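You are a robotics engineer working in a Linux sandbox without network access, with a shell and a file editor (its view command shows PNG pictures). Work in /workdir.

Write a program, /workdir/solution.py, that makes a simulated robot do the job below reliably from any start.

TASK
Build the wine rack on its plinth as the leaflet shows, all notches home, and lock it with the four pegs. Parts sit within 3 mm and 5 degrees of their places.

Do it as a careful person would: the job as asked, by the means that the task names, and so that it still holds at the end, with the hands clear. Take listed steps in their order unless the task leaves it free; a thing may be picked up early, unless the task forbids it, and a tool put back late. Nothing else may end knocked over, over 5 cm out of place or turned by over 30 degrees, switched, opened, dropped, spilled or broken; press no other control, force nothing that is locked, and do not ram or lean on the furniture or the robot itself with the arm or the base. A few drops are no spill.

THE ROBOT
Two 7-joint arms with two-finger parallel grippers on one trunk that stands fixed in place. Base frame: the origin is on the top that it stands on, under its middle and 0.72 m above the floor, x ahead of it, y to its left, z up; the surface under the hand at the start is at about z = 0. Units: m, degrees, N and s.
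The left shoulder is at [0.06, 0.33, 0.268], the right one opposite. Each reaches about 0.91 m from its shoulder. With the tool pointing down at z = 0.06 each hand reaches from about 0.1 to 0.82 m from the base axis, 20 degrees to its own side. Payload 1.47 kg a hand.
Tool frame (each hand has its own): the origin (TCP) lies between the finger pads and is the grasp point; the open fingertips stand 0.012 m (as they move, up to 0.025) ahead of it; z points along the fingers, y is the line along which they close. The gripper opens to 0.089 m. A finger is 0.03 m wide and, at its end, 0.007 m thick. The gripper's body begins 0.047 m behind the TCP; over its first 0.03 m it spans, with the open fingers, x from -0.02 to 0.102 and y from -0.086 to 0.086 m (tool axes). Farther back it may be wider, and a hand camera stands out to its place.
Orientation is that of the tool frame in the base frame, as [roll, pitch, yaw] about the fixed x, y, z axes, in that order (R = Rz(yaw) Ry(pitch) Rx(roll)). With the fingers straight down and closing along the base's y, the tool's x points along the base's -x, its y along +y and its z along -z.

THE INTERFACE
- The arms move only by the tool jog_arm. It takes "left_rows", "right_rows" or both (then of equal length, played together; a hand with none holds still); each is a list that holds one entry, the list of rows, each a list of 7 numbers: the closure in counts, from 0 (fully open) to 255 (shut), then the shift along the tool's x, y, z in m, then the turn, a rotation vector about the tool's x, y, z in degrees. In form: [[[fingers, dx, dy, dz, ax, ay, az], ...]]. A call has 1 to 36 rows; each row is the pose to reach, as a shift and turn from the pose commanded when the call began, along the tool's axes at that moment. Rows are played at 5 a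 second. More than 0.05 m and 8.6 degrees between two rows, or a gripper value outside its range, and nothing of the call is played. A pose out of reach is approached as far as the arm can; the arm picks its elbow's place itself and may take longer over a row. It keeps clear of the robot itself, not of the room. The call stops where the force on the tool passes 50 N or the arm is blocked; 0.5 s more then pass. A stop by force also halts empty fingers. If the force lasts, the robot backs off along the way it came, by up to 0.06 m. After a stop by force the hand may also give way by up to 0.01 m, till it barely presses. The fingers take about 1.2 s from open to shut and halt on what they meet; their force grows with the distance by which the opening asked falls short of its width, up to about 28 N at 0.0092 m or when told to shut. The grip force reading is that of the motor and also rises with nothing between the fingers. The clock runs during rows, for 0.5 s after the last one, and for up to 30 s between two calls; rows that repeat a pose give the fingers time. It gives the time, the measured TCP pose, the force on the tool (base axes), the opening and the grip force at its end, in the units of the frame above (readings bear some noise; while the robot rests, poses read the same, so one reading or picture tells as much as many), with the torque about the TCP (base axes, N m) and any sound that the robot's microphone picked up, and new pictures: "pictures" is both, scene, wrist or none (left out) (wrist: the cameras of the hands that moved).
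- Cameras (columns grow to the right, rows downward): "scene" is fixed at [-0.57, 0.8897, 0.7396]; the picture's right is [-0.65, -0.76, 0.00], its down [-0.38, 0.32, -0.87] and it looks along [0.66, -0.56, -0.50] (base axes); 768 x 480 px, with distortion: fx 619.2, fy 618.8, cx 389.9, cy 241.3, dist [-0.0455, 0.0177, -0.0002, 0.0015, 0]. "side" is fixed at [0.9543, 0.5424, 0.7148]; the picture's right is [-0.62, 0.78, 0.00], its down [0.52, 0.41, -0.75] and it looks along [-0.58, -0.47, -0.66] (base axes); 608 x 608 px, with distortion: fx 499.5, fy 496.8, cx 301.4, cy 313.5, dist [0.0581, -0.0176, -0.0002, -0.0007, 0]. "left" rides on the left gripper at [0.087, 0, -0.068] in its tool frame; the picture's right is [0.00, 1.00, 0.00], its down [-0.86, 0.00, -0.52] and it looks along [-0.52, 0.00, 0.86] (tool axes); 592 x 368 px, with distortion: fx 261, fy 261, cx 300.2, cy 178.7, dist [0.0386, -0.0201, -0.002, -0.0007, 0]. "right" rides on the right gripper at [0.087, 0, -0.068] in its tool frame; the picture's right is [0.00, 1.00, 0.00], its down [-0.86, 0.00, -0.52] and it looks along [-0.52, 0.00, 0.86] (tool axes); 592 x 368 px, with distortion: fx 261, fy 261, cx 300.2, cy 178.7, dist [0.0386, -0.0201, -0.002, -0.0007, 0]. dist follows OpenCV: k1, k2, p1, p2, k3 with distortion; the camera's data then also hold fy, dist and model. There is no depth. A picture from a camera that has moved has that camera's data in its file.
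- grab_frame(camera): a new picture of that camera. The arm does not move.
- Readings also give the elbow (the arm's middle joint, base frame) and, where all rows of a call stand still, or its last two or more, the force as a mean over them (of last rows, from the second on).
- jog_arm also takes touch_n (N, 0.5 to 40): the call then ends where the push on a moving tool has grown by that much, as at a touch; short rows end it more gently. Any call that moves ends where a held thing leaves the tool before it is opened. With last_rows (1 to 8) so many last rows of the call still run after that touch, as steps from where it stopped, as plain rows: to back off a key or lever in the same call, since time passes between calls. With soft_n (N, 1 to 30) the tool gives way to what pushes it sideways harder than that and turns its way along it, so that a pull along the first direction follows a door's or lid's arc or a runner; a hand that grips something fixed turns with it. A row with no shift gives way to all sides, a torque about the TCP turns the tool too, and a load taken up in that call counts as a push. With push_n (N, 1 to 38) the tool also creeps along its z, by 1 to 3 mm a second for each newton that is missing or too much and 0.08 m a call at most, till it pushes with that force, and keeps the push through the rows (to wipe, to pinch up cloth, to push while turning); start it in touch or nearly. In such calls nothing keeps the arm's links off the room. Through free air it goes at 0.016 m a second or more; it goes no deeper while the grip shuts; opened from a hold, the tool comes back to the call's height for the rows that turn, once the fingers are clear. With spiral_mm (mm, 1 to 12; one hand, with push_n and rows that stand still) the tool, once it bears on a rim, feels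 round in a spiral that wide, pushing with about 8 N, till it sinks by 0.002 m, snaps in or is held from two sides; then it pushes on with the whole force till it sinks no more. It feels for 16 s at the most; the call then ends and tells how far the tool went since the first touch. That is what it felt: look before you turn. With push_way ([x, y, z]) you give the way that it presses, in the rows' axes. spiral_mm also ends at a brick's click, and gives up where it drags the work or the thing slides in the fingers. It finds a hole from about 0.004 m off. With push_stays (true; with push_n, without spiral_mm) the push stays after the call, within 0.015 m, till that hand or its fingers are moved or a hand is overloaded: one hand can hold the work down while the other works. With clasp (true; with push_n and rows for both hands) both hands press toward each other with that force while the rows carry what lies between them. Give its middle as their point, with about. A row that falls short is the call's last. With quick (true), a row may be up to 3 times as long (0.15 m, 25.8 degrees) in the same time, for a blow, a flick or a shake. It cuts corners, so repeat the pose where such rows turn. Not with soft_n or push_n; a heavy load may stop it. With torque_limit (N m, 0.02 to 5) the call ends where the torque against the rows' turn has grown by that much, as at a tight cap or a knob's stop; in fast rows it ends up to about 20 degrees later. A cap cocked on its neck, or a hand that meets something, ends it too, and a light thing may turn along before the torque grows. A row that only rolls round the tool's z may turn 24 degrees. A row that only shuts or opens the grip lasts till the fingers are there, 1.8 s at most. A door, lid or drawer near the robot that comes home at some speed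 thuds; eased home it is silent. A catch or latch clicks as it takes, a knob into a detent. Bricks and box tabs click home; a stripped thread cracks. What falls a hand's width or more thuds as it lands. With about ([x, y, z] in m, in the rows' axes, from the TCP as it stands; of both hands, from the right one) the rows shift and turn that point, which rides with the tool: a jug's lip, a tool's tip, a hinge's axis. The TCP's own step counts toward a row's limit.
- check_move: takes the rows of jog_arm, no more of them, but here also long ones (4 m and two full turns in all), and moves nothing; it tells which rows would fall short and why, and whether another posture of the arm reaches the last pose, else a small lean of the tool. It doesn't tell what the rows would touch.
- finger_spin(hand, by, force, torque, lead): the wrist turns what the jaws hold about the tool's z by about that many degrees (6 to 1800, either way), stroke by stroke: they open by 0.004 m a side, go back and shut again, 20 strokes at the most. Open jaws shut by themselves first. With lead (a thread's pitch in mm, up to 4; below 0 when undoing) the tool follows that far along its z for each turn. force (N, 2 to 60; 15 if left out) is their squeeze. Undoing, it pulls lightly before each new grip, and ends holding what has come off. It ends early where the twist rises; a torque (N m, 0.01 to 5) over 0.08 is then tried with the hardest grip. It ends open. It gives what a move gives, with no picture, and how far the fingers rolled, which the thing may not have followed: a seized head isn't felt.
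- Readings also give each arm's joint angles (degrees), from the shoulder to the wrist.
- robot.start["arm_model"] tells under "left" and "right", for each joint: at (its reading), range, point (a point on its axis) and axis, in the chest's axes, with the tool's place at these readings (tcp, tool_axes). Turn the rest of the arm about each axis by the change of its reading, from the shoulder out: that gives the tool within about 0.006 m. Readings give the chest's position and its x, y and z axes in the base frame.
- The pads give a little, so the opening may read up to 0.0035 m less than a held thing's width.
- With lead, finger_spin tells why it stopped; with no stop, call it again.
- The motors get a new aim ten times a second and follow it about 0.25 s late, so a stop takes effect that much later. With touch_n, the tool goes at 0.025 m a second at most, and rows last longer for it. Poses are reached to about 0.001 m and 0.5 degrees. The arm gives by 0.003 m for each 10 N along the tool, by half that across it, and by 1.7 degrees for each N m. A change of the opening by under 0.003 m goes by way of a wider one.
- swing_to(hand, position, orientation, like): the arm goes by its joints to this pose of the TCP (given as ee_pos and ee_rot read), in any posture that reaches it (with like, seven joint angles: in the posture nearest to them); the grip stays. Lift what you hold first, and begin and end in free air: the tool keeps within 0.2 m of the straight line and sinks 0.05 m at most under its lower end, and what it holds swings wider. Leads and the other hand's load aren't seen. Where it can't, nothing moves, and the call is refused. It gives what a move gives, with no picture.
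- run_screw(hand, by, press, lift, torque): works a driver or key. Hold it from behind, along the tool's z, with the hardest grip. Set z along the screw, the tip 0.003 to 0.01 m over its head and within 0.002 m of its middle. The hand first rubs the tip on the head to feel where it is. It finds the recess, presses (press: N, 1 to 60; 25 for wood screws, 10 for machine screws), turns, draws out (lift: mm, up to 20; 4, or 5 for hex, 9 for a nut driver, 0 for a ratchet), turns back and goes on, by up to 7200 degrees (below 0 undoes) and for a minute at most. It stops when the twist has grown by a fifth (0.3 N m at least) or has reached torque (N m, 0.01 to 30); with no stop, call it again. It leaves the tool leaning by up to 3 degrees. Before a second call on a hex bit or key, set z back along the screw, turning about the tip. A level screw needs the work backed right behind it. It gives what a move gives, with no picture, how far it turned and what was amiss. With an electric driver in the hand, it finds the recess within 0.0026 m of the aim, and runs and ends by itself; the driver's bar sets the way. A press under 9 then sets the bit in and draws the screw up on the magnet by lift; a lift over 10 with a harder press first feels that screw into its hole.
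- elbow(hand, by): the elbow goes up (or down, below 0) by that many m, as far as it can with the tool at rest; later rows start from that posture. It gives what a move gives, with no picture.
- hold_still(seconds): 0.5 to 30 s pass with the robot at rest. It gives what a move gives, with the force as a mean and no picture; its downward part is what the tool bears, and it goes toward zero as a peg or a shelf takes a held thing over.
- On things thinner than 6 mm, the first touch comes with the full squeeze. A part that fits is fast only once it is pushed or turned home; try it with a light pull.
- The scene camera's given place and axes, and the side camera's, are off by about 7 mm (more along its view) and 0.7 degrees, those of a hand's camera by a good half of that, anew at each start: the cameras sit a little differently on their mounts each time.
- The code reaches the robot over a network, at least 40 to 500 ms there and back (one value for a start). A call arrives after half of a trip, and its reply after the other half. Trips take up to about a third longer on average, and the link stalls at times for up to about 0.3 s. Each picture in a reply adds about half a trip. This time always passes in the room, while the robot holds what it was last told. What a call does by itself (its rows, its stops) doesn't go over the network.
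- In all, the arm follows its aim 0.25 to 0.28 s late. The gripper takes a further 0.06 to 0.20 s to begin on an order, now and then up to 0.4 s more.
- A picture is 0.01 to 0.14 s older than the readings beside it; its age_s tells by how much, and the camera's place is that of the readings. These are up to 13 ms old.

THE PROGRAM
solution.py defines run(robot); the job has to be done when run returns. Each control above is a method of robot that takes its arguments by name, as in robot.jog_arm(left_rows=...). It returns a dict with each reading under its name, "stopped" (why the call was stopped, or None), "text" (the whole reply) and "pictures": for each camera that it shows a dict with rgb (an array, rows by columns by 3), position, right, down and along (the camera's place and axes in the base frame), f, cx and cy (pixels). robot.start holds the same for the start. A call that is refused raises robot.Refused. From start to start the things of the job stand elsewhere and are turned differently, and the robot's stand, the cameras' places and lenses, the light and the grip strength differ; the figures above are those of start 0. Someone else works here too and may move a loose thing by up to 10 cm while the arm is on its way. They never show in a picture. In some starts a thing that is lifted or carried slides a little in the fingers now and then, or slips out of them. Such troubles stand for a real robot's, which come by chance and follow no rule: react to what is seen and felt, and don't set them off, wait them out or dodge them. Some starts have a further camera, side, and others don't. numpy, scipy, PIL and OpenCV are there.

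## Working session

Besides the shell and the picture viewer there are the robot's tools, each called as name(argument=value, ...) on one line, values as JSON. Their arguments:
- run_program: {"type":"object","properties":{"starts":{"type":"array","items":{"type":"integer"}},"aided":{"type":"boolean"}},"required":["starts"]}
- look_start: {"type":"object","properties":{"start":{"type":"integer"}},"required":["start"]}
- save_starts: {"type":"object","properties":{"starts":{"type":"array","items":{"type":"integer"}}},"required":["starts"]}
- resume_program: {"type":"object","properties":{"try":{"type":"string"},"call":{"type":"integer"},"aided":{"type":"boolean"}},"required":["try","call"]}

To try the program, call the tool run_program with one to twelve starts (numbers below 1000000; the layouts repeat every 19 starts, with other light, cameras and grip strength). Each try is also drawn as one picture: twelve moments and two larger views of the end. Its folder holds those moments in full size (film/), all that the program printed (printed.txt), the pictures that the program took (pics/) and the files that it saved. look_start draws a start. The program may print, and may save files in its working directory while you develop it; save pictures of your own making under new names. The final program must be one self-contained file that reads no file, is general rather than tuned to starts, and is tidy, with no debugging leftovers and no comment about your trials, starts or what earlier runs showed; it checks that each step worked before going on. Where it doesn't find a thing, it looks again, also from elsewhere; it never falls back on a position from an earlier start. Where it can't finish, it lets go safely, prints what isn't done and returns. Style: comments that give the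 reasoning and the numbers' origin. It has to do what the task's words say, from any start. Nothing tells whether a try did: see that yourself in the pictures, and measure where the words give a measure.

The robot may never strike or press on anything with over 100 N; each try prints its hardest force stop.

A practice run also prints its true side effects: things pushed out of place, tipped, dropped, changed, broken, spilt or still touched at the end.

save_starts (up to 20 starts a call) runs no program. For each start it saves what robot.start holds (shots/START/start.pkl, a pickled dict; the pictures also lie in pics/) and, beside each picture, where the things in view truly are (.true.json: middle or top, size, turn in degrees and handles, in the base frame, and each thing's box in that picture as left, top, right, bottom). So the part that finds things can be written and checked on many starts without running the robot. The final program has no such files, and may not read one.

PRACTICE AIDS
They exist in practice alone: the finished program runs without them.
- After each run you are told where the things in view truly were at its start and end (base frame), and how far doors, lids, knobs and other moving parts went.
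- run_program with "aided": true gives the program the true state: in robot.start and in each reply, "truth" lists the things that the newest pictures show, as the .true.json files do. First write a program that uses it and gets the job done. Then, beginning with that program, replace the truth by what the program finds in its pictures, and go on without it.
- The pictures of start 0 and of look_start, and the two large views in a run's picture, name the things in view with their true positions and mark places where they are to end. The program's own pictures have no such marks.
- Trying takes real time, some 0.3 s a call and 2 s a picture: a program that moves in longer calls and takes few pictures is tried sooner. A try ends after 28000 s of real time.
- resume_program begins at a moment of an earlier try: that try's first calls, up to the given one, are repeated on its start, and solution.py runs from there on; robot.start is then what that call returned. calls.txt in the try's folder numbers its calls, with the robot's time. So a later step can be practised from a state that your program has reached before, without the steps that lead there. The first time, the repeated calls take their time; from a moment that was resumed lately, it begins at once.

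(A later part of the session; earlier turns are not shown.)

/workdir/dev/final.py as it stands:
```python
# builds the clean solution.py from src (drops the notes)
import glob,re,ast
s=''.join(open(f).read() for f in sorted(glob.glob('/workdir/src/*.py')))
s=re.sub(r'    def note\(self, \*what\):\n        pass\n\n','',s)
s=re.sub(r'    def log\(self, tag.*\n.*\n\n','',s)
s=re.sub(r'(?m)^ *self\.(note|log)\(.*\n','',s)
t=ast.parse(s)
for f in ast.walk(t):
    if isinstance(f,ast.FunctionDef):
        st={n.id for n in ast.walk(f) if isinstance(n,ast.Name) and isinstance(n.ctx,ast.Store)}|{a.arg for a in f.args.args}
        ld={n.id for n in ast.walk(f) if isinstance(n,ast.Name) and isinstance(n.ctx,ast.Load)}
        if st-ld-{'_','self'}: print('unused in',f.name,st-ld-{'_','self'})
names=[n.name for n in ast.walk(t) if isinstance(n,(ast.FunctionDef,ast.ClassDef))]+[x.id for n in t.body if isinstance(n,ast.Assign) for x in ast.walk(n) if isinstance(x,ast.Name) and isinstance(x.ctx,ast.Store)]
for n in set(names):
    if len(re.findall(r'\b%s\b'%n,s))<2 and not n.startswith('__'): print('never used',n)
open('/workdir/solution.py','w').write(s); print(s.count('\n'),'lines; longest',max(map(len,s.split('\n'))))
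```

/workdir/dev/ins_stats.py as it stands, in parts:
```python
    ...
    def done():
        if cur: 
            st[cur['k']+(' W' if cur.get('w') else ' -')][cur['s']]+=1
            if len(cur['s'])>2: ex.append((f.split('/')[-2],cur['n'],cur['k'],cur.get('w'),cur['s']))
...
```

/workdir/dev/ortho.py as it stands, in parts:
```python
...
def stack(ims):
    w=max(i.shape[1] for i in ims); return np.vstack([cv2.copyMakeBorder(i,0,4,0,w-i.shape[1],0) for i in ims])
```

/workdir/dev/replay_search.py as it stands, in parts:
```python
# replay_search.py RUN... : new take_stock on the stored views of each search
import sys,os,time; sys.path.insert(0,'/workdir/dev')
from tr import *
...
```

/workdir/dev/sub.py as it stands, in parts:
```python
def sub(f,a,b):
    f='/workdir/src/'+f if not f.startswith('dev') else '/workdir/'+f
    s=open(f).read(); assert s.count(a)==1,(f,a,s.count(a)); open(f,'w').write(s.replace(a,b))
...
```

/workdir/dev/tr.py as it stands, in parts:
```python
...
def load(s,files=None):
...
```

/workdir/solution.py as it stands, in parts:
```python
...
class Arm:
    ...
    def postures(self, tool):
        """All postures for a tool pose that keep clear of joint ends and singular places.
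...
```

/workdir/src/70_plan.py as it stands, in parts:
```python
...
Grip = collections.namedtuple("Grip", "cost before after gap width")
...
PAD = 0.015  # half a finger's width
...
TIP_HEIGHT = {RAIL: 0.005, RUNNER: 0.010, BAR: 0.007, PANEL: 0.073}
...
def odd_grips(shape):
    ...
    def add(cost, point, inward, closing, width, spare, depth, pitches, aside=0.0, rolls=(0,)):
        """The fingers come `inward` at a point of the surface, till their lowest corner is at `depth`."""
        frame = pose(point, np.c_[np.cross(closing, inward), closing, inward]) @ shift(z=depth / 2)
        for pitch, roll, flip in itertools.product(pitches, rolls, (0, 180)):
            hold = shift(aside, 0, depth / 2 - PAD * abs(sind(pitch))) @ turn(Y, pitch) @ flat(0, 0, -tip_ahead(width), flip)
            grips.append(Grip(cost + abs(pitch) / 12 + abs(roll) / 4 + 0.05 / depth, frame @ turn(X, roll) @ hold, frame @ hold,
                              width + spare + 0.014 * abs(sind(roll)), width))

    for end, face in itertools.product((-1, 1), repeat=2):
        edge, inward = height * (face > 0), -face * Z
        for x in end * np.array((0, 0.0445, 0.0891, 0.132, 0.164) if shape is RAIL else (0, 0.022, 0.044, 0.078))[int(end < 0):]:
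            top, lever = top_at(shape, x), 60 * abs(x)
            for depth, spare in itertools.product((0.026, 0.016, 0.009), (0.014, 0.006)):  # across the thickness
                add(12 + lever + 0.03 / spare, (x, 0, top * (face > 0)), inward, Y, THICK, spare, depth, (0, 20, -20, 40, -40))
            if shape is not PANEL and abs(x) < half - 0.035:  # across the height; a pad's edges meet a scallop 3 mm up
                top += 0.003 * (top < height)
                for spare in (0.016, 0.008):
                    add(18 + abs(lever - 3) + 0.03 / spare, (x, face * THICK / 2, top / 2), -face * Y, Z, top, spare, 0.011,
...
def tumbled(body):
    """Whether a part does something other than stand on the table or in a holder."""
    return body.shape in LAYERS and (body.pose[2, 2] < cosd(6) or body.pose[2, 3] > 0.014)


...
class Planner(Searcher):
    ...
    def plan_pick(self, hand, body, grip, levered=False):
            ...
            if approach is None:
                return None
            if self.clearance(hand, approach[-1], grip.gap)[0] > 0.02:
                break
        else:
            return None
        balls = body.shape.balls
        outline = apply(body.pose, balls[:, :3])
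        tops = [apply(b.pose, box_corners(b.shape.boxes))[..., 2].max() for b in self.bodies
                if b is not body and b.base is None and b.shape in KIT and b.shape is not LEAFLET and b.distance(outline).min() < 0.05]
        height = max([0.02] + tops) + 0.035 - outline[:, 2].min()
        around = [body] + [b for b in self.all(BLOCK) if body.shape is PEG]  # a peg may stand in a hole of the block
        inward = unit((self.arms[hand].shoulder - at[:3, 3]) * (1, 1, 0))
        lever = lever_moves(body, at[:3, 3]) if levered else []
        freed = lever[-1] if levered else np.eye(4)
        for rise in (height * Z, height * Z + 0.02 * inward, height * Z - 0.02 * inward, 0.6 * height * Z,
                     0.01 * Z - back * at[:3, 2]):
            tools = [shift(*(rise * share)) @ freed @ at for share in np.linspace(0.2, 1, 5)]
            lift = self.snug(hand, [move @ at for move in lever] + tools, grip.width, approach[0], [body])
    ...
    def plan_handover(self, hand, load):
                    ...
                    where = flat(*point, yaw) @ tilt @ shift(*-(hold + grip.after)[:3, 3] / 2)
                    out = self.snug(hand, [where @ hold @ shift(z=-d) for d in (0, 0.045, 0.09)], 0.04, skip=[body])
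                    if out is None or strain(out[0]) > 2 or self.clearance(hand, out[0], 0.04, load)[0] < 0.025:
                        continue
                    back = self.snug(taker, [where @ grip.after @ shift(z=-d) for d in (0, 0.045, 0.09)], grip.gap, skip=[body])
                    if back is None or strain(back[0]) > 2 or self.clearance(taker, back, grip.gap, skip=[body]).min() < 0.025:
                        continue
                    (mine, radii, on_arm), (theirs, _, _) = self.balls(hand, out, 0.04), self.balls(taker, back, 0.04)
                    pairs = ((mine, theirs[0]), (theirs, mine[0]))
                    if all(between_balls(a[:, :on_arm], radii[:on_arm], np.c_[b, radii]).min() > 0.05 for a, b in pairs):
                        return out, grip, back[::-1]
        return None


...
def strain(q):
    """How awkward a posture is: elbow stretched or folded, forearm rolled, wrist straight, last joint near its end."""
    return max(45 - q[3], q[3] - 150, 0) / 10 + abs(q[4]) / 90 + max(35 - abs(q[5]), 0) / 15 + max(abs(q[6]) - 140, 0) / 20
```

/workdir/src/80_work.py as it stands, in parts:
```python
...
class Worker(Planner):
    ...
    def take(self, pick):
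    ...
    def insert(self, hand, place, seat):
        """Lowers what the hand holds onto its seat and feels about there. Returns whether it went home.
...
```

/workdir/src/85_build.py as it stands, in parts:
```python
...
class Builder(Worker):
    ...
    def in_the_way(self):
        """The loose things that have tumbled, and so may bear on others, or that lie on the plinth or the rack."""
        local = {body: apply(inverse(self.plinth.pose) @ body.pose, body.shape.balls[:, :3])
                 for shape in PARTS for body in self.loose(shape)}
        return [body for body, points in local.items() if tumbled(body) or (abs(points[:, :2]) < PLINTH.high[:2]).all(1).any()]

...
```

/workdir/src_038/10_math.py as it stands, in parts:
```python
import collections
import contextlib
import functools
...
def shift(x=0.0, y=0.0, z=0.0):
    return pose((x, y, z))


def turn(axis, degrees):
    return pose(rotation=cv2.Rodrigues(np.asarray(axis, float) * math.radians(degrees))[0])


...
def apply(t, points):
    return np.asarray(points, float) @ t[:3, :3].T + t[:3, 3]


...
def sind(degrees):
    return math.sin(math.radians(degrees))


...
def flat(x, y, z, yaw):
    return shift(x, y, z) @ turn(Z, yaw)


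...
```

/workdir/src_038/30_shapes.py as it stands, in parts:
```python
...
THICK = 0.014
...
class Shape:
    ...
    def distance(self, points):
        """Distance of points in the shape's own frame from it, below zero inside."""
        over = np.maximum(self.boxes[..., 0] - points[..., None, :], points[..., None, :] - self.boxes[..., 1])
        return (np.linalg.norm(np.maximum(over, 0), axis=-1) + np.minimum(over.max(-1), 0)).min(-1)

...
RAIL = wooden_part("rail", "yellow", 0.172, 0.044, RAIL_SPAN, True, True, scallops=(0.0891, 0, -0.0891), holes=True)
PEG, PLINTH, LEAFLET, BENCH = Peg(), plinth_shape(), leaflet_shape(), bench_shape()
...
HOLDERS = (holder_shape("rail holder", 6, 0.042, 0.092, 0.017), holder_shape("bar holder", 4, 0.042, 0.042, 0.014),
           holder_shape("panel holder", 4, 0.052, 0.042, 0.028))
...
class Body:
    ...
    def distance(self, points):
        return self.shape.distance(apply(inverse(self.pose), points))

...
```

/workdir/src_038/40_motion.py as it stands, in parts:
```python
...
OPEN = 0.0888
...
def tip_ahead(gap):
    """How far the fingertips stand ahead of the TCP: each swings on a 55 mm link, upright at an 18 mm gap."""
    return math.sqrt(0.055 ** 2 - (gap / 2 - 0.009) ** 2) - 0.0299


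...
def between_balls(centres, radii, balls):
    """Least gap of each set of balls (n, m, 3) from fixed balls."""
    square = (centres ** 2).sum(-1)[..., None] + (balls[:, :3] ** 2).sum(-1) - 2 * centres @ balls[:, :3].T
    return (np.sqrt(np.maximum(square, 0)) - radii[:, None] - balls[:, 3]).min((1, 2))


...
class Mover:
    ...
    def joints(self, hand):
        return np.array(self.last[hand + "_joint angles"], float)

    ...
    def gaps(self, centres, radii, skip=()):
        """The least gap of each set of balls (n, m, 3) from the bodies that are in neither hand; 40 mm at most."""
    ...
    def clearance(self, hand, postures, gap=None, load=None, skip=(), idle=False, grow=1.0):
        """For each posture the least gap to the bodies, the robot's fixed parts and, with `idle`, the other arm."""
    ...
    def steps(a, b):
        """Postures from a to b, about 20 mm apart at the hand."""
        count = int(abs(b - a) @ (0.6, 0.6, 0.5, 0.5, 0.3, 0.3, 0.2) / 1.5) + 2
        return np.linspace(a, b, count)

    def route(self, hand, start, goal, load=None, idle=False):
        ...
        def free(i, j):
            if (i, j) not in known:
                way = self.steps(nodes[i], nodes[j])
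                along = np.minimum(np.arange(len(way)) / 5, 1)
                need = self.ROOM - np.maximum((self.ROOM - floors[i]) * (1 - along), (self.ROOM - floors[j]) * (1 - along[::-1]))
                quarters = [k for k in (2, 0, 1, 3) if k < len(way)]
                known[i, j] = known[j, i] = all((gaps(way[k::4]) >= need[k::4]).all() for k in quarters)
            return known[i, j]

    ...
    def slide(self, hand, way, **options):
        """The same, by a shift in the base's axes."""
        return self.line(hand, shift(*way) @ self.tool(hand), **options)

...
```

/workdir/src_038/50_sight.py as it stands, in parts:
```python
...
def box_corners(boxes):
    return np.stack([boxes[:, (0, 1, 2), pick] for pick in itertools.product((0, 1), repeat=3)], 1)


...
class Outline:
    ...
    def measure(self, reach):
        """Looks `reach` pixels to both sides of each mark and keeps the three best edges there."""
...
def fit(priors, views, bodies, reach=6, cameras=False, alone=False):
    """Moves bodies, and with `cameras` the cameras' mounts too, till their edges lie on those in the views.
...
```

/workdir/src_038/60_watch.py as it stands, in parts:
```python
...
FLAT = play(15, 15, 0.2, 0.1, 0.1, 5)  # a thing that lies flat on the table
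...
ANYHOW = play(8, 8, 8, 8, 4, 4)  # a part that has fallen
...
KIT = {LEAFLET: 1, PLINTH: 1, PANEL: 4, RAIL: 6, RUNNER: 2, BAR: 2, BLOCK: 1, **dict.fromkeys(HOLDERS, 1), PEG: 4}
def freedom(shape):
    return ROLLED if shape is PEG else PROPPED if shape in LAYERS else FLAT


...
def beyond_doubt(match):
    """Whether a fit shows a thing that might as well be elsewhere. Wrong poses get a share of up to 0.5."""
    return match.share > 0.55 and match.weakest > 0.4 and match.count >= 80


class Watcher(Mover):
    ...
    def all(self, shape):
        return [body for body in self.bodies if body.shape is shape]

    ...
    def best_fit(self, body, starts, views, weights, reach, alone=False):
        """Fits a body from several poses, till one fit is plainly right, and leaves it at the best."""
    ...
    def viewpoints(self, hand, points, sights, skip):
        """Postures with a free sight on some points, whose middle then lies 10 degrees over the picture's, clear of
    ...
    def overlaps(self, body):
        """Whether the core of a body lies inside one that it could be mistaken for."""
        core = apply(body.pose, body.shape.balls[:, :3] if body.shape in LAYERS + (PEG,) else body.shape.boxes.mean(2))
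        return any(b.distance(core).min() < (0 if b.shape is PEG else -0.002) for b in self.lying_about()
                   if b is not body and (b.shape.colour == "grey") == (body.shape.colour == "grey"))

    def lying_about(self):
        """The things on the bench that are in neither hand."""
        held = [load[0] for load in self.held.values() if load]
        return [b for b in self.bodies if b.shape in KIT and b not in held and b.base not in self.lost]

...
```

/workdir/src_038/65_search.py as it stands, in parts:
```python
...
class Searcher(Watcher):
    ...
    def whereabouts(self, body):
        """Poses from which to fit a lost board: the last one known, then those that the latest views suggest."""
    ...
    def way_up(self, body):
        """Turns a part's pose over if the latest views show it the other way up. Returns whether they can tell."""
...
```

```bash
cd /workdir && python3 dev/final.py; awk 'length>120' solution.py | wc -l; awk 'length>125' solution.py | wc -l; awk 'length>130' solution.py | wc -l; python3 -m pyflakes --version; python3 -m black --version; for f in src/*.py; do awk -v f=$(basename $f) 'length>120 && !/self\.(note|log)\(/ {print f":"FNR": "$0}' $f; done
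```

```text
2648 lines; longest 149
64
30
13
30_shapes.py:57:         return self.marks[(((eye - self.marks[:, :3])[:, None] * self.marks[:, 6:].reshape(-1, 2, 3)).sum(2) > 0).any(1)]
30_shapes.py:208:     places += [(len(LAYERS), PEG, slot @ shift(s * SIDE_SPAN, 0, BAR.high[2]), PEG_SHAFT, 0.016) for slot in slots for s in (-1, 1)]
40_motion.py:26:              (0.015, g + 0.002, g + 0.018, tip - 0.070, tip - 0.037), (0.009, g + 0.01, g + 0.036, tip - 0.07, tip - 0.046))
40_motion.py:68:     return np.array([(x, y, z, 0.052) for z in np.arange(0.02, 0.24, 0.035)] + [(x - 0.07, y, 0.02, 0.03), (*arm.shoulder, 0.07)]
40_motion.py:186:             least = np.minimum(least, self.gaps(centres[:, carried] - 0.025 * Z, radii[carried], (*skip, load[0])) + 0.01)
40_motion.py:219:                 need = self.ROOM - np.maximum((self.ROOM - floors[i]) * (1 - along), (self.ROOM - floors[j]) * (1 - along[::-1]))
40_motion.py:279:         bends = [(-40, 125), (-20, 110), (-55, 120), (12, 110), (-25, 75), (12, 70)] + [(-30, 50), (12, 45)] * (load is None)
40_motion.py:336:             postures = self.line_postures(hand, [shift(*(direction * distance * s)) @ tool for s in (0.3, 0.6, 1)], self.joints(hand))
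40_motion.py:360:                 self.record(self.robot.swing_to(hand=hand, position=arc[-1].tolist(), orientation=angles.tolist(), like=b.tolist()))
40_motion.py:398:         count = min(36 - rest, max(1, math.ceil(max(np.linalg.norm(v[:3]) / pace, np.linalg.norm(v[3:]) / math.radians(6)))))
50_sight.py:149:                 cv2.fillConvexPoly(mask, cv2.convexHull(np.clip(corners[front], -5000, 5000).round().astype(np.int32)), 0)
50_sight.py:313:             outlines = [o for o in (Outline(v, b, bodies, leader) for b, leader in members for v in views) if len(o.marks) > 3]
50_sight.py:314:         slots = [np.r_[np.arange(6) + 6 * free.index(o.leader), np.arange(6) + 6 * free.index(o.view.camera)] for o in outlines]
50_sight.py:337:     return {body: Match(m[:, 0].sum() / max(len(m), 1), len(m), ((m[:, 0] @ m[:, 1:] + 0.5) / (m[:, 1:].sum(0) + 1)).min())
55_find.py:132:         trial = centres + np.einsum("nij,nj->ni", turns, steps[:, :3]), turns @ Rotation.from_rotvec(steps[:, 3:]).as_matrix()
55_find.py:162:     beyond = np.array([(x, 0.44, 0) for x in np.linspace(-0.6, 0.6, 25)] + [(0.72, y, 0) for y in np.linspace(-0.35, 0.35, 15)])
55_find.py:168:     """Pegs may lie, lean or stand on either end, so a head is sought first, as a yellow ball, and then the shaft's way from it."""
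55_find.py:192:             seen = mask.take(np.ravel_multi_index((level, *np.moveaxis(pixels + 0.5, -1, 0)[::-1].astype(int)), mask.shape, "clip"))
60_watch.py:134:         options = itertools.product((0, 22, -22, 40, -40, 55, -55), (62, 50, 74, 38), (0, 90, -90, 180), (0.27, 0.35, 0.46, 0.6))
60_watch.py:135:         options = sorted(options, key=lambda o: (o[0] / 35) ** 2 + ((o[1] - 62) / 22) ** 2 + abs(o[2]) / 400 + o[3] / 0.1)
60_watch.py:137:         for q, eye in self.viewpoints(watcher, points, sights, [self.held[hand][0]] + [b for b in self.bodies if b.base]):
60_watch.py:148:             self.slide(hand, max(0.32 - self.tool(hand)[2, 3], 0.005) * Z, gap=OPEN, pace=0.04)  # the leaflet is 0.265 m tall
60_watch.py:156:                 postures = [arm.posture(flat(*centre, yaw) @ DOWN @ turn(Y, lean), self.joints(hand)) for yaw in (180, 90, -90, 0)]
60_watch.py:157:                 postures = sorted((q for q in postures if q is not None), key=lambda q: q[6] * -np.sign(self.joints(hand)[6]))
60_watch.py:195:         least_score, least_share = (0.2, 0.35) if shape in HOLDERS + (LEAFLET,) else (0.35, 0.58 if shape is PEG else 0.45)
60_watch.py:204:                 share, count, _ = fit({body: (where, freedom(shape))}, self.views, known + [self.bench], reach, first)[body]
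60_watch.py:234:         priors = {b: (flat(*b.pose[:2, 3], 0, yaw_of(b.pose)) if freedom(b.shape) is FLAT else b.pose, freedom(b.shape)) for b in seen}
65_search.py:90:         match = self.best_fit(body, self.whereabouts(body), self.views, FLAT if shape is PLINTH else ANYHOW, 9, alone=True)
65_search.py:96:             found = beyond_doubt(match) and not self.overlaps(body) and (distance < 0.02 and angle < 15 or self.way_up(body))
65_search.py:108:         shares = [self.best_fit(Body(body.shape.telling, where), [where], self.views, SEATED, 3).share for where in poses]
65_search.py:148:             self.look_at(point, 0.36, 0, (38, 25), skip=self.lying_about(), headings=[heading + a for a in (0, 25, -25)])
70_plan.py:34:         tips = max(TIP_HEIGHT[shape], top - 0.033, 0.003 + (opening / 2 + 0.007) * abs(sind(roll))) + PAD * abs(sind(pitch))
70_plan.py:54:             hold = shift(aside, 0, depth / 2 - PAD * abs(sind(pitch))) @ turn(Y, pitch) @ flat(0, 0, -tip_ahead(width), flip)
70_plan.py:55:             grips.append(Grip(cost + abs(pitch) / 12 + abs(roll) / 4 + 0.05 / depth, frame @ turn(X, roll) @ hold, frame @ hold,
70_plan.py:60:         for x in end * np.array((0, 0.0445, 0.0891, 0.132, 0.164) if shape is RAIL else (0, 0.022, 0.044, 0.078))[int(end < 0):]:
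70_plan.py:63:                 add(12 + lever + 0.03 / spare, (x, 0, top * (face > 0)), inward, Y, THICK, spare, depth, (0, 20, -20, 40, -40))
70_plan.py:67:                     add(18 + abs(lever - 3) + 0.03 / spare, (x, face * THICK / 2, top / 2), -face * Y, Z, top, spare, 0.011,
70_plan.py:70:             add(24, (end * half, 0, height / 2 + face * max(height / 2 - 0.02, 0)), -end * X, Y, THICK, 0.01, depth, (0, 30, -30))
70_plan.py:75:                 add(26 + 200 * abs(aside), (x, 0, edge), inward, X, lug, 0.0055, 0.0088 + 0.006 * abs(sind(pitch)), [pitch], aside)
70_plan.py:102:                     tool = frame @ shift(-side * inward, 0, depth) @ turn(Y, pitch) @ shift(side * PAD, 0, -tip_ahead(0.018))
70_plan.py:113:     holds = ((0.006, 0, 2 * PEG_RADIUS, 0, 46), (-0.02, 0, 0.007, 0, 46), (-0.033, 0, 0.007, 0, 46), (0.007, 0.0065, PEG_HEAD, 59, 90))
70_plan.py:117:             for pitch, aside in itertools.product((0, 15, 30, 42, 54, -15, -24, -32), (0, 0.006, -0.006, 0.013, -0.013)):
70_plan.py:119:                 depth = min((apply(tool, [-PAD * X, PAD * X])[:, 2].min() - 0.002) / cosd(pitch), 0.002 if over else 0.006)
70_plan.py:122:                     grips.append(Grip(abs(pitch) / 15 + 300 * abs(aside) + 0.008 / depth, tool, tool, width + 0.01, width))
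70_plan.py:166:     A notch that is jammed on a holder's lug holds more than the pads can pull, but comes off at a tilt of 16 degrees."""
70_plan.py:199:         for first in sorted(arm.postures(tools[0]), key=lambda q: abs(q[4]) if near is None else abs(q - near).sum())[:2]:
70_plan.py:213:             approach = self.snug(hand, [at @ shift(z=-d) for d in np.linspace(0, back, round(back / 0.018) + 1)], grip.gap)
70_plan.py:223:                 if b is not body and b.base is None and b.shape in KIT and b.shape is not LEAFLET and b.distance(outline).min() < 0.05]
70_plan.py:295:         grid = apply(self.bench.pose, [(x, y, 0) for x in np.arange(-0.6, 0.61, 0.04) for y in np.arange(-0.32, 0.33, 0.04)])
70_plan.py:316:         """One of some holds (hand, pose in it), a pose on the table that passes the test `useful`, and the put there."""
70_plan.py:341:                 tips, rest = (between_balls(centres[:, part], taking[part, 3], giving).min() for part in (taking[:, 3] < 0.01, taking[:, 3] >= 0.01))
70_plan.py:345:         points = np.array(list(itertools.product((0.3, 0.38, 0.46, 0.54), (0, 0.1, -0.1, 0.2, -0.2), (0.1, 0.17, 0.25, 0.33, 0.42))))
70_plan.py:357:                     back = self.snug(taker, [where @ grip.after @ shift(z=-d) for d in (0, 0.045, 0.09)], grip.gap, skip=[body])
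70_plan.py:358:                     if back is None or strain(back[0]) > 2 or self.clearance(taker, back, grip.gap, skip=[body]).min() < 0.025:
70_plan.py:362:                     if all(between_balls(a[:, :on_arm], radii[:on_arm], np.c_[b, radii]).min() > 0.05 for a, b in pairs):
70_plan.py:381:     return max(45 - q[3], q[3] - 150, 0) / 10 + abs(q[4]) / 90 + max(35 - abs(q[5]), 0) / 15 + max(abs(q[6]) - 140, 0) / 20
80_work.py:18:         face = np.array(list(itertools.product(np.linspace(-PAD, PAD, 11), [0], tip_ahead(THICK) - np.linspace(0, 0.03, 11))))
80_work.py:50:                 self.shunned += [(h, q) for h in HANDS for a in (0, 180) for q in self.arms[h].postures(at @ turn(Z, a))]
80_work.py:102:         """Lifts by feel. No part weighs over 2 N, so a pull of 10 N, or a strong torque at the top, means that it is caught.
80_work.py:135:             if not self.measure(body, views, weights, 5) and body.shape is not PEG:  # the fingers may hide most of a peg
80_work.py:150:             notch = min(((s * span, 0, part.shape.high[2]) for s in (-1, 1)), key=lambda n: np.linalg.norm(apply(planned, n) - seat[:3, 3]))
80_work.py:186:         self.jog(hand, [untwist(to_tool @ move @ centre) for move in loop], push_n=4, push_way=(-to_tool[:3, 2]).tolist())
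85_build.py:91:             options = [(min(places, key=lambda p: apart(self.plinth.pose @ p.slot, put.target)[0]), put) for put in puts]
85_build.py:110:         return [body for body, points in local.items() if tumbled(body) or (abs(points[:, :2]) < PLINTH.high[:2]).all(1).any()]
python3.13: No module named pyflakes
python3.13: No module named black
```

```bash
cd /workdir && cp solution.py /tmp/before.py && cat > /tmp/e.py <<'E'
import sys,re; sys.path.insert(0,'/workdir/dev')
from sub import *
def brk(f,line,at,indent=None):
    """break line number `line` (original numbering) before the text `at`; align with the innermost open bracket"""
    TODO.setdefault(f,[]).append((line,at,indent))
TODO={}
brk('30_shapes.py',208,'for slot in slots')
brk('40_motion.py',26,'(0.009, g + 0.01')
brk('40_motion.py',68,'+ [(x - 0.07')
brk('40_motion.py',336,'self.joints(hand))')
brk('40_motion.py',360,'like=b')
brk('50_sight.py',313,'if len(o.marks)')
brk('50_sight.py',314,'for o in outlines')
brk('50_sight.py',337,'((m[:, 0] @ m')
brk('55_find.py',162,'+ [(0.72')
brk('60_watch.py',134,'(0.27, 0.35')
brk('60_watch.py',156,'for yaw in')
brk('60_watch.py',157,'key=lambda')
brk('60_watch.py',234,'for b in seen')
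brk('65_search.py',108,'for where in poses')
brk('65_search.py',148,'headings=')
brk('70_plan.py',63,'(0, 20, -20')
brk('70_plan.py',70,'(0, 30, -30')
brk('70_plan.py',75,'[pitch], aside')
brk('70_plan.py',113,'(0.007, 0.0065')
brk('70_plan.py',117,'(0, 0.006, -0.006')
brk('70_plan.py',119,'0.002 if over')
brk('70_plan.py',213,'grip.gap)')
brk('70_plan.py',295,'for y in np.arange')
brk('70_plan.py',345,'(0.1, 0.17')
brk('70_plan.py',357,'skip=[body])')
brk('80_work.py',18,'tip_ahead(THICK) -')
brk('80_work.py',50,'for q in self.arms')
brk('80_work.py',150,'key=lambda n')
brk('80_work.py',186,'push_way=')
brk('85_build.py',91,'for put in puts')
brk('85_build.py',110,'if tumbled(body)')
for f,items in TODO.items():
    L=open('/workdir/src/'+f).read().split('\n')
    for line,at,indent in sorted(items,reverse=True):
        s=L[line-1]; assert len(s)>120 and at in s,(f,line,s); i=s.rindex(at)
        text='\n'.join(L[max(0,line-4):line-1]+[s[:i]]); stack=[]; col=0
        for ch in text:
            col=0 if ch=='\n' else col+1
            if ch in '([{': stack.append(col)
            if ch in ')]}' and stack: stack.pop()
        L[line-1:line]=[s[:i].rstrip(),' '*stack[-1]+s[i:]]
    open('/workdir/src/'+f,'w').write('\n'.join(L))
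E
python3 /tmp/e.py && python3 dev/final.py && python3 - <<'E'
import ast
print(ast.dump(ast.parse(open('/tmp/before.py').read()))==ast.dump(ast.parse(open('/workdir/solution.py').read())))
E
for f in src/*.py; do awk -v f=$(basename $f) 'length>120 && !/self\.(note|log)\(/ {print f":"FNR": "$0}' $f; done | wc -l; diff /tmp/before.py solution.py | grep '^>' | head -70
```

```text
2679 lines; longest 149
True
33
>     places += [(len(LAYERS), PEG, slot @ shift(s * SIDE_SPAN, 0, BAR.high[2]), PEG_SHAFT, 0.016)
>                for slot in slots for s in (-1, 1)]
>              (0.015, g + 0.002, g + 0.018, tip - 0.070, tip - 0.037),
>              (0.009, g + 0.01, g + 0.036, tip - 0.07, tip - 0.046))
>     return np.array([(x, y, z, 0.052) for z in np.arange(0.02, 0.24, 0.035)]
>                     + [(x - 0.07, y, 0.02, 0.03), (*arm.shoulder, 0.07)]
>             postures = self.line_postures(hand, [shift(*(direction * distance * s)) @ tool for s in (0.3, 0.6, 1)],
>                                           self.joints(hand))
>                 self.record(self.robot.swing_to(hand=hand, position=arc[-1].tolist(), orientation=angles.tolist(),
>                                                 like=b.tolist()))
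>             outlines = [o for o in (Outline(v, b, bodies, leader) for b, leader in members for v in views)
>                         if len(o.marks) > 3]
>         slots = [np.r_[np.arange(6) + 6 * free.index(o.leader), np.arange(6) + 6 * free.index(o.view.camera)]
>                  for o in outlines]
>     return {body: Match(m[:, 0].sum() / max(len(m), 1), len(m),
>                         ((m[:, 0] @ m[:, 1:] + 0.5) / (m[:, 1:].sum(0) + 1)).min())
>     beyond = np.array([(x, 0.44, 0) for x in np.linspace(-0.6, 0.6, 25)]
>                       + [(0.72, y, 0) for y in np.linspace(-0.35, 0.35, 15)])
>         options = itertools.product((0, 22, -22, 40, -40, 55, -55), (62, 50, 74, 38), (0, 90, -90, 180),
>                                     (0.27, 0.35, 0.46, 0.6))
>                 postures = [arm.posture(flat(*centre, yaw) @ DOWN @ turn(Y, lean), self.joints(hand))
>                             for yaw in (180, 90, -90, 0)]
>                 postures = sorted((q for q in postures if q is not None),
>                                   key=lambda q: q[6] * -np.sign(self.joints(hand)[6]))
>         priors = {b: (flat(*b.pose[:2, 3], 0, yaw_of(b.pose)) if freedom(b.shape) is FLAT else b.pose, freedom(b.shape))
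>                   for b in seen}
>         shares = [self.best_fit(Body(body.shape.telling, where), [where], self.views, SEATED, 3).share
>                   for where in poses]
>             self.look_at(point, 0.36, 0, (38, 25), skip=self.lying_about(),
>                          headings=[heading + a for a in (0, 25, -25)])
>                 add(12 + lever + 0.03 / spare, (x, 0, top * (face > 0)), inward, Y, THICK, spare, depth,
>                     (0, 20, -20, 40, -40))
>             add(24, (end * half, 0, height / 2 + face * max(height / 2 - 0.02, 0)), -end * X, Y, THICK, 0.01, depth,
>                 (0, 30, -30))
>                 add(26 + 200 * abs(aside), (x, 0, edge), inward, X, lug, 0.0055, 0.0088 + 0.006 * abs(sind(pitch)),
>                     [pitch], aside)
>     holds = ((0.006, 0, 2 * PEG_RADIUS, 0, 46), (-0.02, 0, 0.007, 0, 46), (-0.033, 0, 0.007, 0, 46),
>              (0.007, 0.0065, PEG_HEAD, 59, 90))
>             for pitch, aside in itertools.product((0, 15, 30, 42, 54, -15, -24, -32),
>                                                   (0, 0.006, -0.006, 0.013, -0.013)):
>                 depth = min((apply(tool, [-PAD * X, PAD * X])[:, 2].min() - 0.002) / cosd(pitch),
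>                             0.002 if over else 0.006)
>             approach = self.snug(hand, [at @ shift(z=-d) for d in np.linspace(0, back, round(back / 0.018) + 1)],
>                                  grip.gap)
>         grid = apply(self.bench.pose, [(x, y, 0) for x in np.arange(-0.6, 0.61, 0.04)
>                                        for y in np.arange(-0.32, 0.33, 0.04)])
>         points = np.array(list(itertools.product((0.3, 0.38, 0.46, 0.54), (0, 0.1, -0.1, 0.2, -0.2),
>                                                  (0.1, 0.17, 0.25, 0.33, 0.42))))
>                     back = self.snug(taker, [where @ grip.after @ shift(z=-d) for d in (0, 0.045, 0.09)], grip.gap,
>                                      skip=[body])
>         face = np.array(list(itertools.product(np.linspace(-PAD, PAD, 11), [0],
>                                                tip_ahead(THICK) - np.linspace(0, 0.03, 11))))
>                 self.shunned += [(h, q) for h in HANDS for a in (0, 180)
>                                  for q in self.arms[h].postures(at @ turn(Z, a))]
>             notch = min(((s * span, 0, part.shape.high[2]) for s in (-1, 1)),
>                         key=lambda n: np.linalg.norm(apply(planned, n) - seat[:3, 3]))
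>         self.jog(hand, [untwist(to_tool @ move @ centre) for move in loop], push_n=4,
>                  push_way=(-to_tool[:3, 2]).tolist())
>             options = [(min(places, key=lambda p: apart(self.plinth.pose @ p.slot, put.target)[0]), put)
>                        for put in puts]
>         return [body for body, points in local.items()
>                 if tumbled(body) or (abs(points[:, :2]) < PLINTH.high[:2]).all(1).any()]
```

```bash
cd /workdir && cat > /tmp/e.py <<'E'
import sys,re; sys.path.insert(0,'/workdir/dev')
from sub import *
sub('10_math.py','''import collections
''','''"""Builds the wine rack on its plinth as the leaflet shows, and locks it with the four pegs.

The hands' cameras first survey the bench. Known shapes are found in the pictures by their colour and then fitted by
their edges, which also corrects the cameras' mounts. Then, part by part in the leaflet's order, a grip and a free way
are planned, the part is taken, measured in the hand together with its seat, lowered home by feel and looked at again.
Whatever is not where it should be counts as lost, and is sought before anything else is done.

Each class builds on the one before: Mover (arms), Watcher (pictures), Searcher (lost things), Planner (grips and
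places), Worker (taking and putting) and Builder (the job).
"""

import collections
''')
sub('30_shapes.py','''        return self.marks[(((eye - self.marks[:, :3])[:, None] * self.marks[:, 6:].reshape(-1, 2, 3)).sum(2) > 0).any(1)]
''','''        """The marks at which one of the two faces is turned toward an eye."""
        facing = ((eye - self.marks[:, :3])[:, None] * self.marks[:, 6:].reshape(-1, 2, 3)).sum(2)
        return self.marks[(facing > 0).any(1)]
''')
sub('40_motion.py','''            least = np.minimum(least, self.gaps(centres[:, carried] - 0.025 * Z, radii[carried], (*skip, load[0])) + 0.01)
''','''            below = self.gaps(centres[:, carried] - 0.025 * Z, radii[carried], (*skip, load[0]))
            least = np.minimum(least, below + 0.01)
''')
sub('40_motion.py','''                along = np.minimum(np.arange(len(way)) / 5, 1)
                need = self.ROOM - np.maximum((self.ROOM - floors[i]) * (1 - along), (self.ROOM - floors[j]) * (1 - along[::-1]))
''','''                fading = 1 - np.minimum(np.arange(len(way)) / 5, 1)  # the full room is due 0.1 m from either end
                need = self.ROOM - np.maximum((self.ROOM - floors[i]) * fading, (self.ROOM - floors[j]) * fading[::-1])
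''')
sub('40_motion.py','''(-25, 75), (12, 70)] + [(-30, 50), (12, 45)] * (load is None)
''','''(-25, 75), (12, 70)]
        bends += [(-30, 50), (12, 45)] * (load is None)
''')
sub('40_motion.py','''        count = min(36 - rest, max(1, math.ceil(max(np.linalg.norm(v[:3]) / pace, np.linalg.norm(v[3:]) / math.radians(6)))))
''','''        rows = max(np.linalg.norm(v[:3]) / pace, np.linalg.norm(v[3:]) / math.radians(6), 1)
        count = min(36 - rest, math.ceil(rows))  # a call takes 36 rows, of up to 8.6 degrees each
''')
sub('50_sight.py','''                cv2.fillConvexPoly(mask, cv2.convexHull(np.clip(corners[front], -5000, 5000).round().astype(np.int32)), 0)
''','''                hull = cv2.convexHull(np.clip(corners[front], -5000, 5000).round().astype(np.int32))
                cv2.fillConvexPoly(mask, hull, 0)
''')
sub('55_find.py','''        trial = centres + np.einsum("nij,nj->ni", turns, steps[:, :3]), turns @ Rotation.from_rotvec(steps[:, 3:]).as_matrix()
''','''        trial = (centres + np.einsum("nij,nj->ni", turns, steps[:, :3]),
                 turns @ Rotation.from_rotvec(steps[:, 3:]).as_matrix())
''')
sub('55_find.py','''    """Pegs may lie, lean or stand on either end, so a head is sought first, as a yellow ball, and then the shaft's way from it."""
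''','''    """The likeliest poses of pegs, best first, with their scores.

    They may lie, lean or stand on either end, so a head is sought first, as a yellow ball, and then the shaft's way."""
''')
sub('55_find.py','''            seen = mask.take(np.ravel_multi_index((level, *np.moveaxis(pixels + 0.5, -1, 0)[::-1].astype(int)), mask.shape, "clip"))
''','''            columns, rows = np.moveaxis(pixels + 0.5, -1, 0).astype(int)
            seen = mask.take(np.ravel_multi_index((level, rows, columns), mask.shape, "clip"))
''')
sub('60_watch.py','''        options = sorted(options, key=lambda o: (o[0] / 35) ** 2 + ((o[1] - 62) / 22) ** 2 + abs(o[2]) / 400 + o[3] / 0.1)
''','''        options = sorted(options,  # best: square on, nearly level, upright and near
                         key=lambda o: (o[0] / 35) ** 2 + ((o[1] - 62) / 22) ** 2 + abs(o[2]) / 400 + o[3] / 0.1)
''')
sub('60_watch.py','''        for q, eye in self.viewpoints(watcher, points, sights, [self.held[hand][0]] + [b for b in self.bodies if b.base]):
''','''        watched = [self.held[hand][0]] + [body for body in self.bodies if body.base]
        for q, eye in self.viewpoints(watcher, points, sights, watched):
''')
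sub('60_watch.py','''            self.slide(hand, max(0.32 - self.tool(hand)[2, 3], 0.005) * Z, gap=OPEN, pace=0.04)  # the leaflet is 0.265 m tall
''','''            rise = max(0.32 - self.tool(hand)[2, 3], 0.005)  # the leaflet is 0.265 m tall
            self.slide(hand, rise * Z, gap=OPEN, pace=0.04)
''')
sub('60_watch.py','''        least_score, least_share = (0.2, 0.35) if shape in HOLDERS + (LEAFLET,) else (0.35, 0.58 if shape is PEG else 0.45)
''','''        faint = shape in HOLDERS + (LEAFLET,)
        least_score, least_share = (0.2, 0.35) if faint else (0.35, 0.58 if shape is PEG else 0.45)
''')
sub('60_watch.py','''                share, count, _ = fit({body: (where, freedom(shape))}, self.views, known + [self.bench], reach, first)[body]
''','''                prior = {body: (where, freedom(shape))}
                share, count, _ = fit(prior, self.views, known + [self.bench], reach, first)[body]
''')
sub('65_search.py','''        match = self.best_fit(body, self.whereabouts(body), self.views, FLAT if shape is PLINTH else ANYHOW, 9, alone=True)
''','''        weights = FLAT if shape is PLINTH else ANYHOW
        match = self.best_fit(body, self.whereabouts(body), self.views, weights, 9, alone=True)
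''')
sub('65_search.py','''            found = beyond_doubt(match) and not self.overlaps(body) and (distance < 0.02 and angle < 15 or self.way_up(body))
''','''            unmoved = distance < 0.02 and angle < 15
            found = beyond_doubt(match) and not self.overlaps(body) and (unmoved or self.way_up(body))
''')
sub('70_plan.py','''        tips = max(TIP_HEIGHT[shape], top - 0.033, 0.003 + (opening / 2 + 0.007) * abs(sind(roll))) + PAD * abs(sind(pitch))
        if top - tips < 0.011:
''','''        tips = max(TIP_HEIGHT[shape], top - 0.033, 0.003 + (opening / 2 + 0.007) * abs(sind(roll)))  # pads: 37 mm long
        tips += PAD * abs(sind(pitch))
        if top - tips < 0.011:  # too little of the pads would bear
''')
sub('70_plan.py','''            hold = shift(aside, 0, depth / 2 - PAD * abs(sind(pitch))) @ turn(Y, pitch) @ flat(0, 0, -tip_ahead(width), flip)
            grips.append(Grip(cost + abs(pitch) / 12 + abs(roll) / 4 + 0.05 / depth, frame @ turn(X, roll) @ hold, frame @ hold,
                              width + spare + 0.014 * abs(sind(roll)), width))
''','''            hold = shift(aside, 0, depth / 2 - PAD * abs(sind(pitch))) @ turn(Y, pitch)
            hold = hold @ flat(0, 0, -tip_ahead(width), flip)
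            grips.append(Grip(cost + abs(pitch) / 12 + abs(roll) / 4 + 0.05 / depth, frame @ turn(X, roll) @ hold,
                              frame @ hold, width + spare + 0.014 * abs(sind(roll)), width))
''')
sub('70_plan.py','''    for end, face in itertools.product((-1, 1), repeat=2):
''','''    places = np.array((0, 0.0445, 0.0891, 0.132, 0.164) if shape is RAIL else (0, 0.022, 0.044, 0.078))
    for end, face in itertools.product((-1, 1), repeat=2):
''')
sub('70_plan.py','''        for x in end * np.array((0, 0.0445, 0.0891, 0.132, 0.164) if shape is RAIL else (0, 0.022, 0.044, 0.078))[int(end < 0):]:
''','''        for x in end * places[int(end < 0):]:
''')
sub('70_plan.py','''                    add(18 + abs(lever - 3) + 0.03 / spare, (x, face * THICK / 2, top / 2), -face * Y, Z, top, spare, 0.011,
                        (0, 15''','''                    add(18 + abs(lever - 3) + 0.03 / spare, (x, face * THICK / 2, top / 2), -face * Y, Z, top, spare,
                        0.011, (0, 15''')
sub('70_plan.py','''                    tool = frame @ shift(-side * inward, 0, depth) @ turn(Y, pitch) @ shift(side * PAD, 0, -tip_ahead(0.018))
''','''                    corner = frame @ shift(-side * inward, 0, depth) @ turn(Y, pitch)
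                    tool = corner @ shift(side * PAD, 0, -tip_ahead(0.018))
''')
sub('70_plan.py','''                    grips.append(Grip(abs(pitch) / 15 + 300 * abs(aside) + 0.008 / depth, tool, tool, width + 0.01, width))
''','''                    cost = abs(pitch) / 15 + 300 * abs(aside) + 0.008 / depth
                    grips.append(Grip(cost, tool, tool, width + 0.01, width))
''')
sub('70_plan.py','''    holds = ((0.006, 0, 2''','''    # Each: where along the axis, how far over it, the width there, and the least and most skew of the pads.
    holds = ((0.006, 0, 2''')
sub('70_plan.py','''    A notch that is jammed on a holder's lug holds more than the pads can pull, but comes off at a tilt of 16 degrees."""''',
'''    A notch that is jammed on a holder's lug holds more than the pads can pull. At a tilt of some 15 degrees the
    part's end, 24 mm past the notch, meets the table 6 mm below and prises it off."""''')
sub('70_plan.py','''        for first in sorted(arm.postures(tools[0]), key=lambda q: abs(q[4]) if near is None else abs(q - near).sum())[:2]:
''','''        firsts = sorted(arm.postures(tools[0]), key=lambda q: abs(q[4]) if near is None else abs(q - near).sum())
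        for first in firsts[:2]:
''')
sub('70_plan.py','''        tops = [apply(b.pose, box_corners(b.shape.boxes))[..., 2].max() for b in self.bodies
                if b is not body and b.base is None and b.shape in KIT and b.shape is not LEAFLET and b.distance(outline).min() < 0.05]
''','''        others = [b for b in self.lying_about() if b is not body and b.base is None and b.shape is not LEAFLET]
        tops = [apply(b.pose, box_corners(b.shape.boxes))[..., 2].max() for b in others
                if b.distance(outline).min() < 0.05]
''')
sub('70_plan.py','''"""One of some holds (hand, pose in it), a pose on the table that passes the test `useful`, and the put there."""''',
'''"""One of some holds (hand, pose in it), a pose on the table that is `useful`, and the put there; or None."""''')
sub('70_plan.py','''                tips, rest = (between_balls(centres[:, part], taking[part, 3], giving).min() for part in (taking[:, 3] < 0.01, taking[:, 3] >= 0.01))
''','''                tips, rest = (between_balls(centres[:, part], taking[part, 3], giving).min()
                              for part in (taking[:, 3] < 0.01, taking[:, 3] >= 0.01))
''')
sub('70_plan.py','''                    if back is None or strain(back[0]) > 2 or self.clearance(taker, back, grip.gap, skip=[body]).min() < 0.025:
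                        continue
''','''                    if back is None or strain(back[0]) > 2:
                        continue
                    if self.clearance(taker, back, grip.gap, skip=[body]).min() < 0.025:
                        continue
''')
sub('70_plan.py','''                    pairs = ((mine, theirs[0]), (theirs, mine[0]))
                    if all(between_balls(a[:, :on_arm], radii[:on_arm], np.c_[b, radii]).min() > 0.05 for a, b in pairs):
''','''                    if all(between_balls(a[:, :on_arm], radii[:on_arm], np.c_[b[0], radii]).min() > 0.05
                           for a, b in ((mine, theirs), (theirs, mine))):
''')
sub('70_plan.py','''    return max(45 - q[3], q[3] - 150, 0) / 10 + abs(q[4]) / 90 + max(35 - abs(q[5]), 0) / 15 + max(abs(q[6]) - 140, 0) / 20''',
'''    return (max(45 - q[3], q[3] - 150, 0) / 10 + abs(q[4]) / 90 + max(35 - abs(q[5]), 0) / 15
            + max(abs(q[6]) - 140, 0) / 20)''')
sub('80_work.py','''"""Lifts by feel. No part weighs over 2 N, so a pull of 10 N, or a strong torque at the top, means that it is caught.''',
'''"""Lifts by feel. No part weighs over 2 N, so 10 N of pull or a strong torque at the top means it is caught.''')
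sub('80_work.py','''            if not self.measure(body, views, weights, 5) and body.shape is not PEG:  # the fingers may hide most of a peg
''','''            if not self.measure(body, views, weights, 5) and body.shape is not PEG:  # the fingers may hide a peg
''')
E
python3 /tmp/e.py && python3 dev/final.py; awk 'length>120' solution.py; dev/build.sh dev/x_common.py dev/x_build.py; cat dev/sim_plan.py | head -50
```

```text
2720 lines; longest 120
# dry run of the whole job with perfect execution: planning and routes only
import sys,time; sys.path.insert(0,'/workdir/dev')
from tr import *
from tr import _P
class Dry(Builder):
    def note(s,*a): pass
    def setq(s,h,q):
        s.last[h+'_joint angles']=list(q); T=s.arms[h].forward(q)[0]
        s.last[h+'_ee_pos']=T[:3,3]; s.last[h+'_ee_rot']=Rotation.from_matrix(T[:3,:3]).as_euler('xyz',degrees=True)
    def slide(s,h,way,**k): s.setq(h,s.arms[h].posture(shift(*way)@s.tool(h),s.joints(h)))
    def follow(s,h,way): s.setq(h,way[-1])
    def take(s,p):
        s.last[p.hand+'_finger_gap']=p.grip.gap; s.go(p.hand,p.approach[0],then=[*p.approach,*p.lift]); s.setq(p.hand,p.lift[-1]); s.last[p.hand+'_finger_gap']=0.014
        s.held[p.hand]=p.body,inverse(p.grip.after); s.out.append('%s%s%.0f'%({PANEL:'P',RAIL:'R',RUNNER:'U',BAR:'B',PEG:'g'}[p.body.shape],p.hand[0],p.grip.cost))
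    def drop(s,h,put):
        (abs(s.joints(h)-put.postures[0]).max()<1 or s.go(h,put.postures[0],then=put.postures)); s.setq(h,put.postures[-1]); s.last[h+'_finger_gap']=put.gap; b=s.held[h][0]; s.held[h]=None; return b
    def fit_in(s,h,place,put):
        s.go(h,put.postures[0],then=put.postures); b=s.held[h][0]; e=(b.shape.high[0]-0.02)*(b.shape is not PEG)
        ok=s.stand_by(h,place,put)
        if ok:
            eye=apply(s.tool(other(h))@s.cameras[other(h)].mount,np.zeros(3)); d=eye-put.target[:3,3]; s.out[-1]+='/%.0f,%.0f'%(np.linalg.norm(d)*100,math.degrees(math.acos(abs(unit(d)@s.tool(h)[:3,1]))))
        else: s.out[-1]+='/BLIND'
        b=s.drop(h,put); b.base,b.on_base=s.plinth,place.slot; s.built[place.number]=b
    def set_down(s,h,where,put):
        b=s.drop(h,put); b.pose=where; s.out[-1]+='>(%.2f,%.2f)'%tuple(b.middle[:2])
def dry(s):
    w=mover(s,Dry); w.robot.n=0; return restore(w,'/tmp/dry%d.pkl'%s)
def save(w,path):
    d={k:x for k,x in w.__dict__.items() if k not in SKIP}; d['last']={k:x for k,x in w.last.items() if k not in('pictures','arm_model')}
    with open(path,'wb') as f:
        p=_P(f); p.dump(d); i=0
        while i<len(p.objs): p.dump(p.objs[i].__dict__); i+=1
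for s in map(int,sys.argv[1:] if __name__=='__main__' else []):
    w=mover(s,Dry); w.last=dict(w.last); w.bodies=lay(s); w.bench=w.all(BENCH)[0]; w.out=[]; t=time.process_time(); fails=0
    for h in HANDS: w.cameras[h]=cp('011_start3',51).cameras[h]
    for h in HANDS: w.setq(h,np.array([25*(s==18 and h=="left"),-20+15*(s==18),0,110,0,90,0.]))
    while len(w.built)<18 and fails<3 and len(w.out)<40:
        t1=time.process_time()
        if not fails: save(w,'/tmp/dry%d.pkl'%s)
        try: w.advance(); fails=0; w.shunned=[]
        except Trouble as e: w.out.append('[%s]'%e); fails+=1
        if time.process_time()-t1>8: w.out.append('{%.0fs}'%(time.process_time()-t1))
    print(s,len(w.built),'%.0fs'%(time.process_time()-t),' '.join(w.out),flush=True)
```

```bash
cd /workdir && (timeout 560 python3 dev/sim_plan.py 0 1 2 3 4 5 6 7 8 9 > /tmp/p1.txt 2>&1 & timeout 560 python3 dev/sim_plan.py 10 11 12 13 14 15 16 17 18 > /tmp/p2.txt 2>&1; wait); cut -c1-330 /tmp/p1.txt /tmp/p2.txt; cat dev/replay_survey.py | head -30
```

```text
0 18 102s Ur2/28,33 Ul6/29,44 Rr2/29,35 Rr2/29,35 Pr1/29,35 Pr1/29,35 Rr2/29,35 Rr2/29,35 Pr1/29,35 Pr1/29,35 Rl2/29,35 Rr5 {9s}/29,35 Br1/30,46 Br1/29,35 gl0/26,38 gr0 {10s}/27,26 gr1/27,26 gl3/27,26
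1 18 78s gl2>(0.61,-0.02) Ul2/28,33 Ul2/28,33 Rl2/29,35 Rl2/29,35 Pl1/29,35 Pl1/29,35 Rr2/29,35 Rr2/29,35 Pl1/29,35 Pl1/30,46 Rr2/29,35 Rr6/38,49 Bl5/29,35 Bl7/29,35 gr0/27,26 gr0/27,26 gl1/27,26 gl1/27,26
2 18 102s gl10>(0.26,-0.00) Ur2/28,33 Ur12/29,44 Rl2/29,35 Rr2/37,34 Pr1/29,35 Pr1/30,46 Rr2/29,35 Rr2/29,35 Pr1/29,35 Pr1/30,46 Rr2/29,35 Rr2/30,46 Br1/29,35 Br2/29,41 gr0/27,34 gr0/35,26 gr0 {17s}/35,47 gr2/26,38
3 18 67s Ul2/28,33 Ur2/29,44 Rl2/29,35 Rl2/29,35 Pl1/29,35 Pr1/29,35 Rl2/29,35 Rl2/29,35 Pl1/29,35 Pl1/29,35 Rl2/29,35 Rl2/29,35 Bl1/30,46 Bl1/29,35 gr0/27,26 gl1/27,26 gr0/26,38 gl2/27,34
4 18 98s Ur2/28,39 Ur13 {21s}/29,48 {11s} Rl2/29,35 Rr2/29,35 Pr1/29,35 Pr1/30,50 Rr2/29,35 Rr2/29,35 Pr1/29,35 Pr1/29,35 Rr2/29,35 Rr2/29,35 Bl2/29,35 Br3/29,35 gl0/27,26 gl0/27,26 gr0/27,34 gr4/35,47
10 18 219s Ur2/28,33 Ul12 {59s}>(0.14,0.01) {9s} Ul33 {65s}/29,44 Rl2/29,35 Rr2/30,59 Pr1/29,41 Pr1/29,35 Rr2/30,50 Rr2/29,35 Pr1/29,35 Pr1/29,41 Rr2/29,35 Rr2/29,35 Br2/29,35 Br2/30,46 gl0/27,26 gl1/27,26 gr1/35,42 gr0/27,26
11 18 77s gl28>(0.55,-0.01) Ul2/28,39 Ul2/29,44 Rr2/29,35 Rl2/29,35 Pl1/30,46 Pl1/30,46 Rr2/29,35 Rr2/29,35 Pl1/30,46 Pl1/29,35 Rr2/29,35 Rr15/29,35 Bl1/29,35 Bl1/29,35 gr0/27,26 gr0/26,38 gl4/27,34 gl10/27,26
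12 18 69s gl0>(0.35,0.15) gl10>(0.35,0.07) Ul2/28,33 Ul2/28,33 Rl2/29,41 Rr2/29,35 Pl1/29,35 Pl1/29,35 Rr2/29,35 Rr3/29,35 Pl1/29,35 Pl1/29,35 Rr2/29,35 Rr10/30,46 Bl1/29,35 Bl4/30,46 gr0/27,26 gr0/27,26 gr0/27,26 gl2/27,26
13 18 83s gr1>(0.12,0.07) Ul2/28,33 Ur4/28,33 Rl2/28,24 Rl2/29,41 Pr1/29,35 Pl1/29,35 Rl2/29,35 Rl2/29,35 Pl1/29,35 Pl4/29,35 Rl2/29,35 Rl2/29,35 Bl2/30,46 Bl2/29,35 gr0/27,26 gr0/46,27 gr1/27,26 gr4/27,27 {8s}
import sys,re,time; sys.path.insert(0,'dev')
from tr import *
def replay(d,rounds=1):
    L=open(f'runs/{d}/log.txt').read(); ns=sorted({int(n) for n in re.findall(r'#(\d+) found ',L.split('== checkpoint')[0])})[:rounds]
    c0=min(int(os.path.basename(f)[:-4]) for f in glob.glob(f'runs/{d}/cp/*.pkl')); w=cp(d,c0); s=int(d.split('start')[1])
    T=lay(s); w.bodies=[w.bench]; notes=[]
    w.note=lambda *a: notes.append(a) if a[0]=='found' else None
    for c in w.cameras.values(): c.error=np.eye(4); c.known=False
    for n in ns:
        w.views=[loadview('runs/'+d,k,w.cameras) for k in sorted(pic_files('runs/'+d)) if k<=n]
        for shape,count in KIT.items():
            if len(w.all(shape))<count:
                w.adopt(shape,w.views,w.bench.pose,(0.65,0.39))
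                if shape in (PLINTH,BLOCK) and w.all(PLINTH): w.settle(w.views)
    out=[]
    for shape in (PLINTH,PANEL,RAIL,RUNNER,BAR,PEG):
        F=[(a[2],a[3],a[4],min(np.linalg.norm((t.middle-a[1].middle)) for t in T if t.shape is shape)<0.008,a[1] in w.bodies) for a in notes if a[1].shape is shape]
        good=[f for f in F if f[3] and f[4]]; odd=[f for f in F if not(f[3] and f[4])]
        out.append('%s:%d%s %.2f/%.2f%s'%(shape.name.split()[-1][:4],len(good),'!!'*(len(good)<KIT[shape]),min([f[0] for f in good]+[9]),min([f[1] for f in good]+[9]),''.join(' (%s%s %.2f/%.2f/%d)'%('T' if f[3] else 'F','+' if f[4] else '-',*f[:3]) for f in odd[:4])))
    print(d,' '.join(out),flush=True)
if __name__=='__main__':
    for d in sys.argv[2:]: replay(d,int(sys.argv[1]))
```

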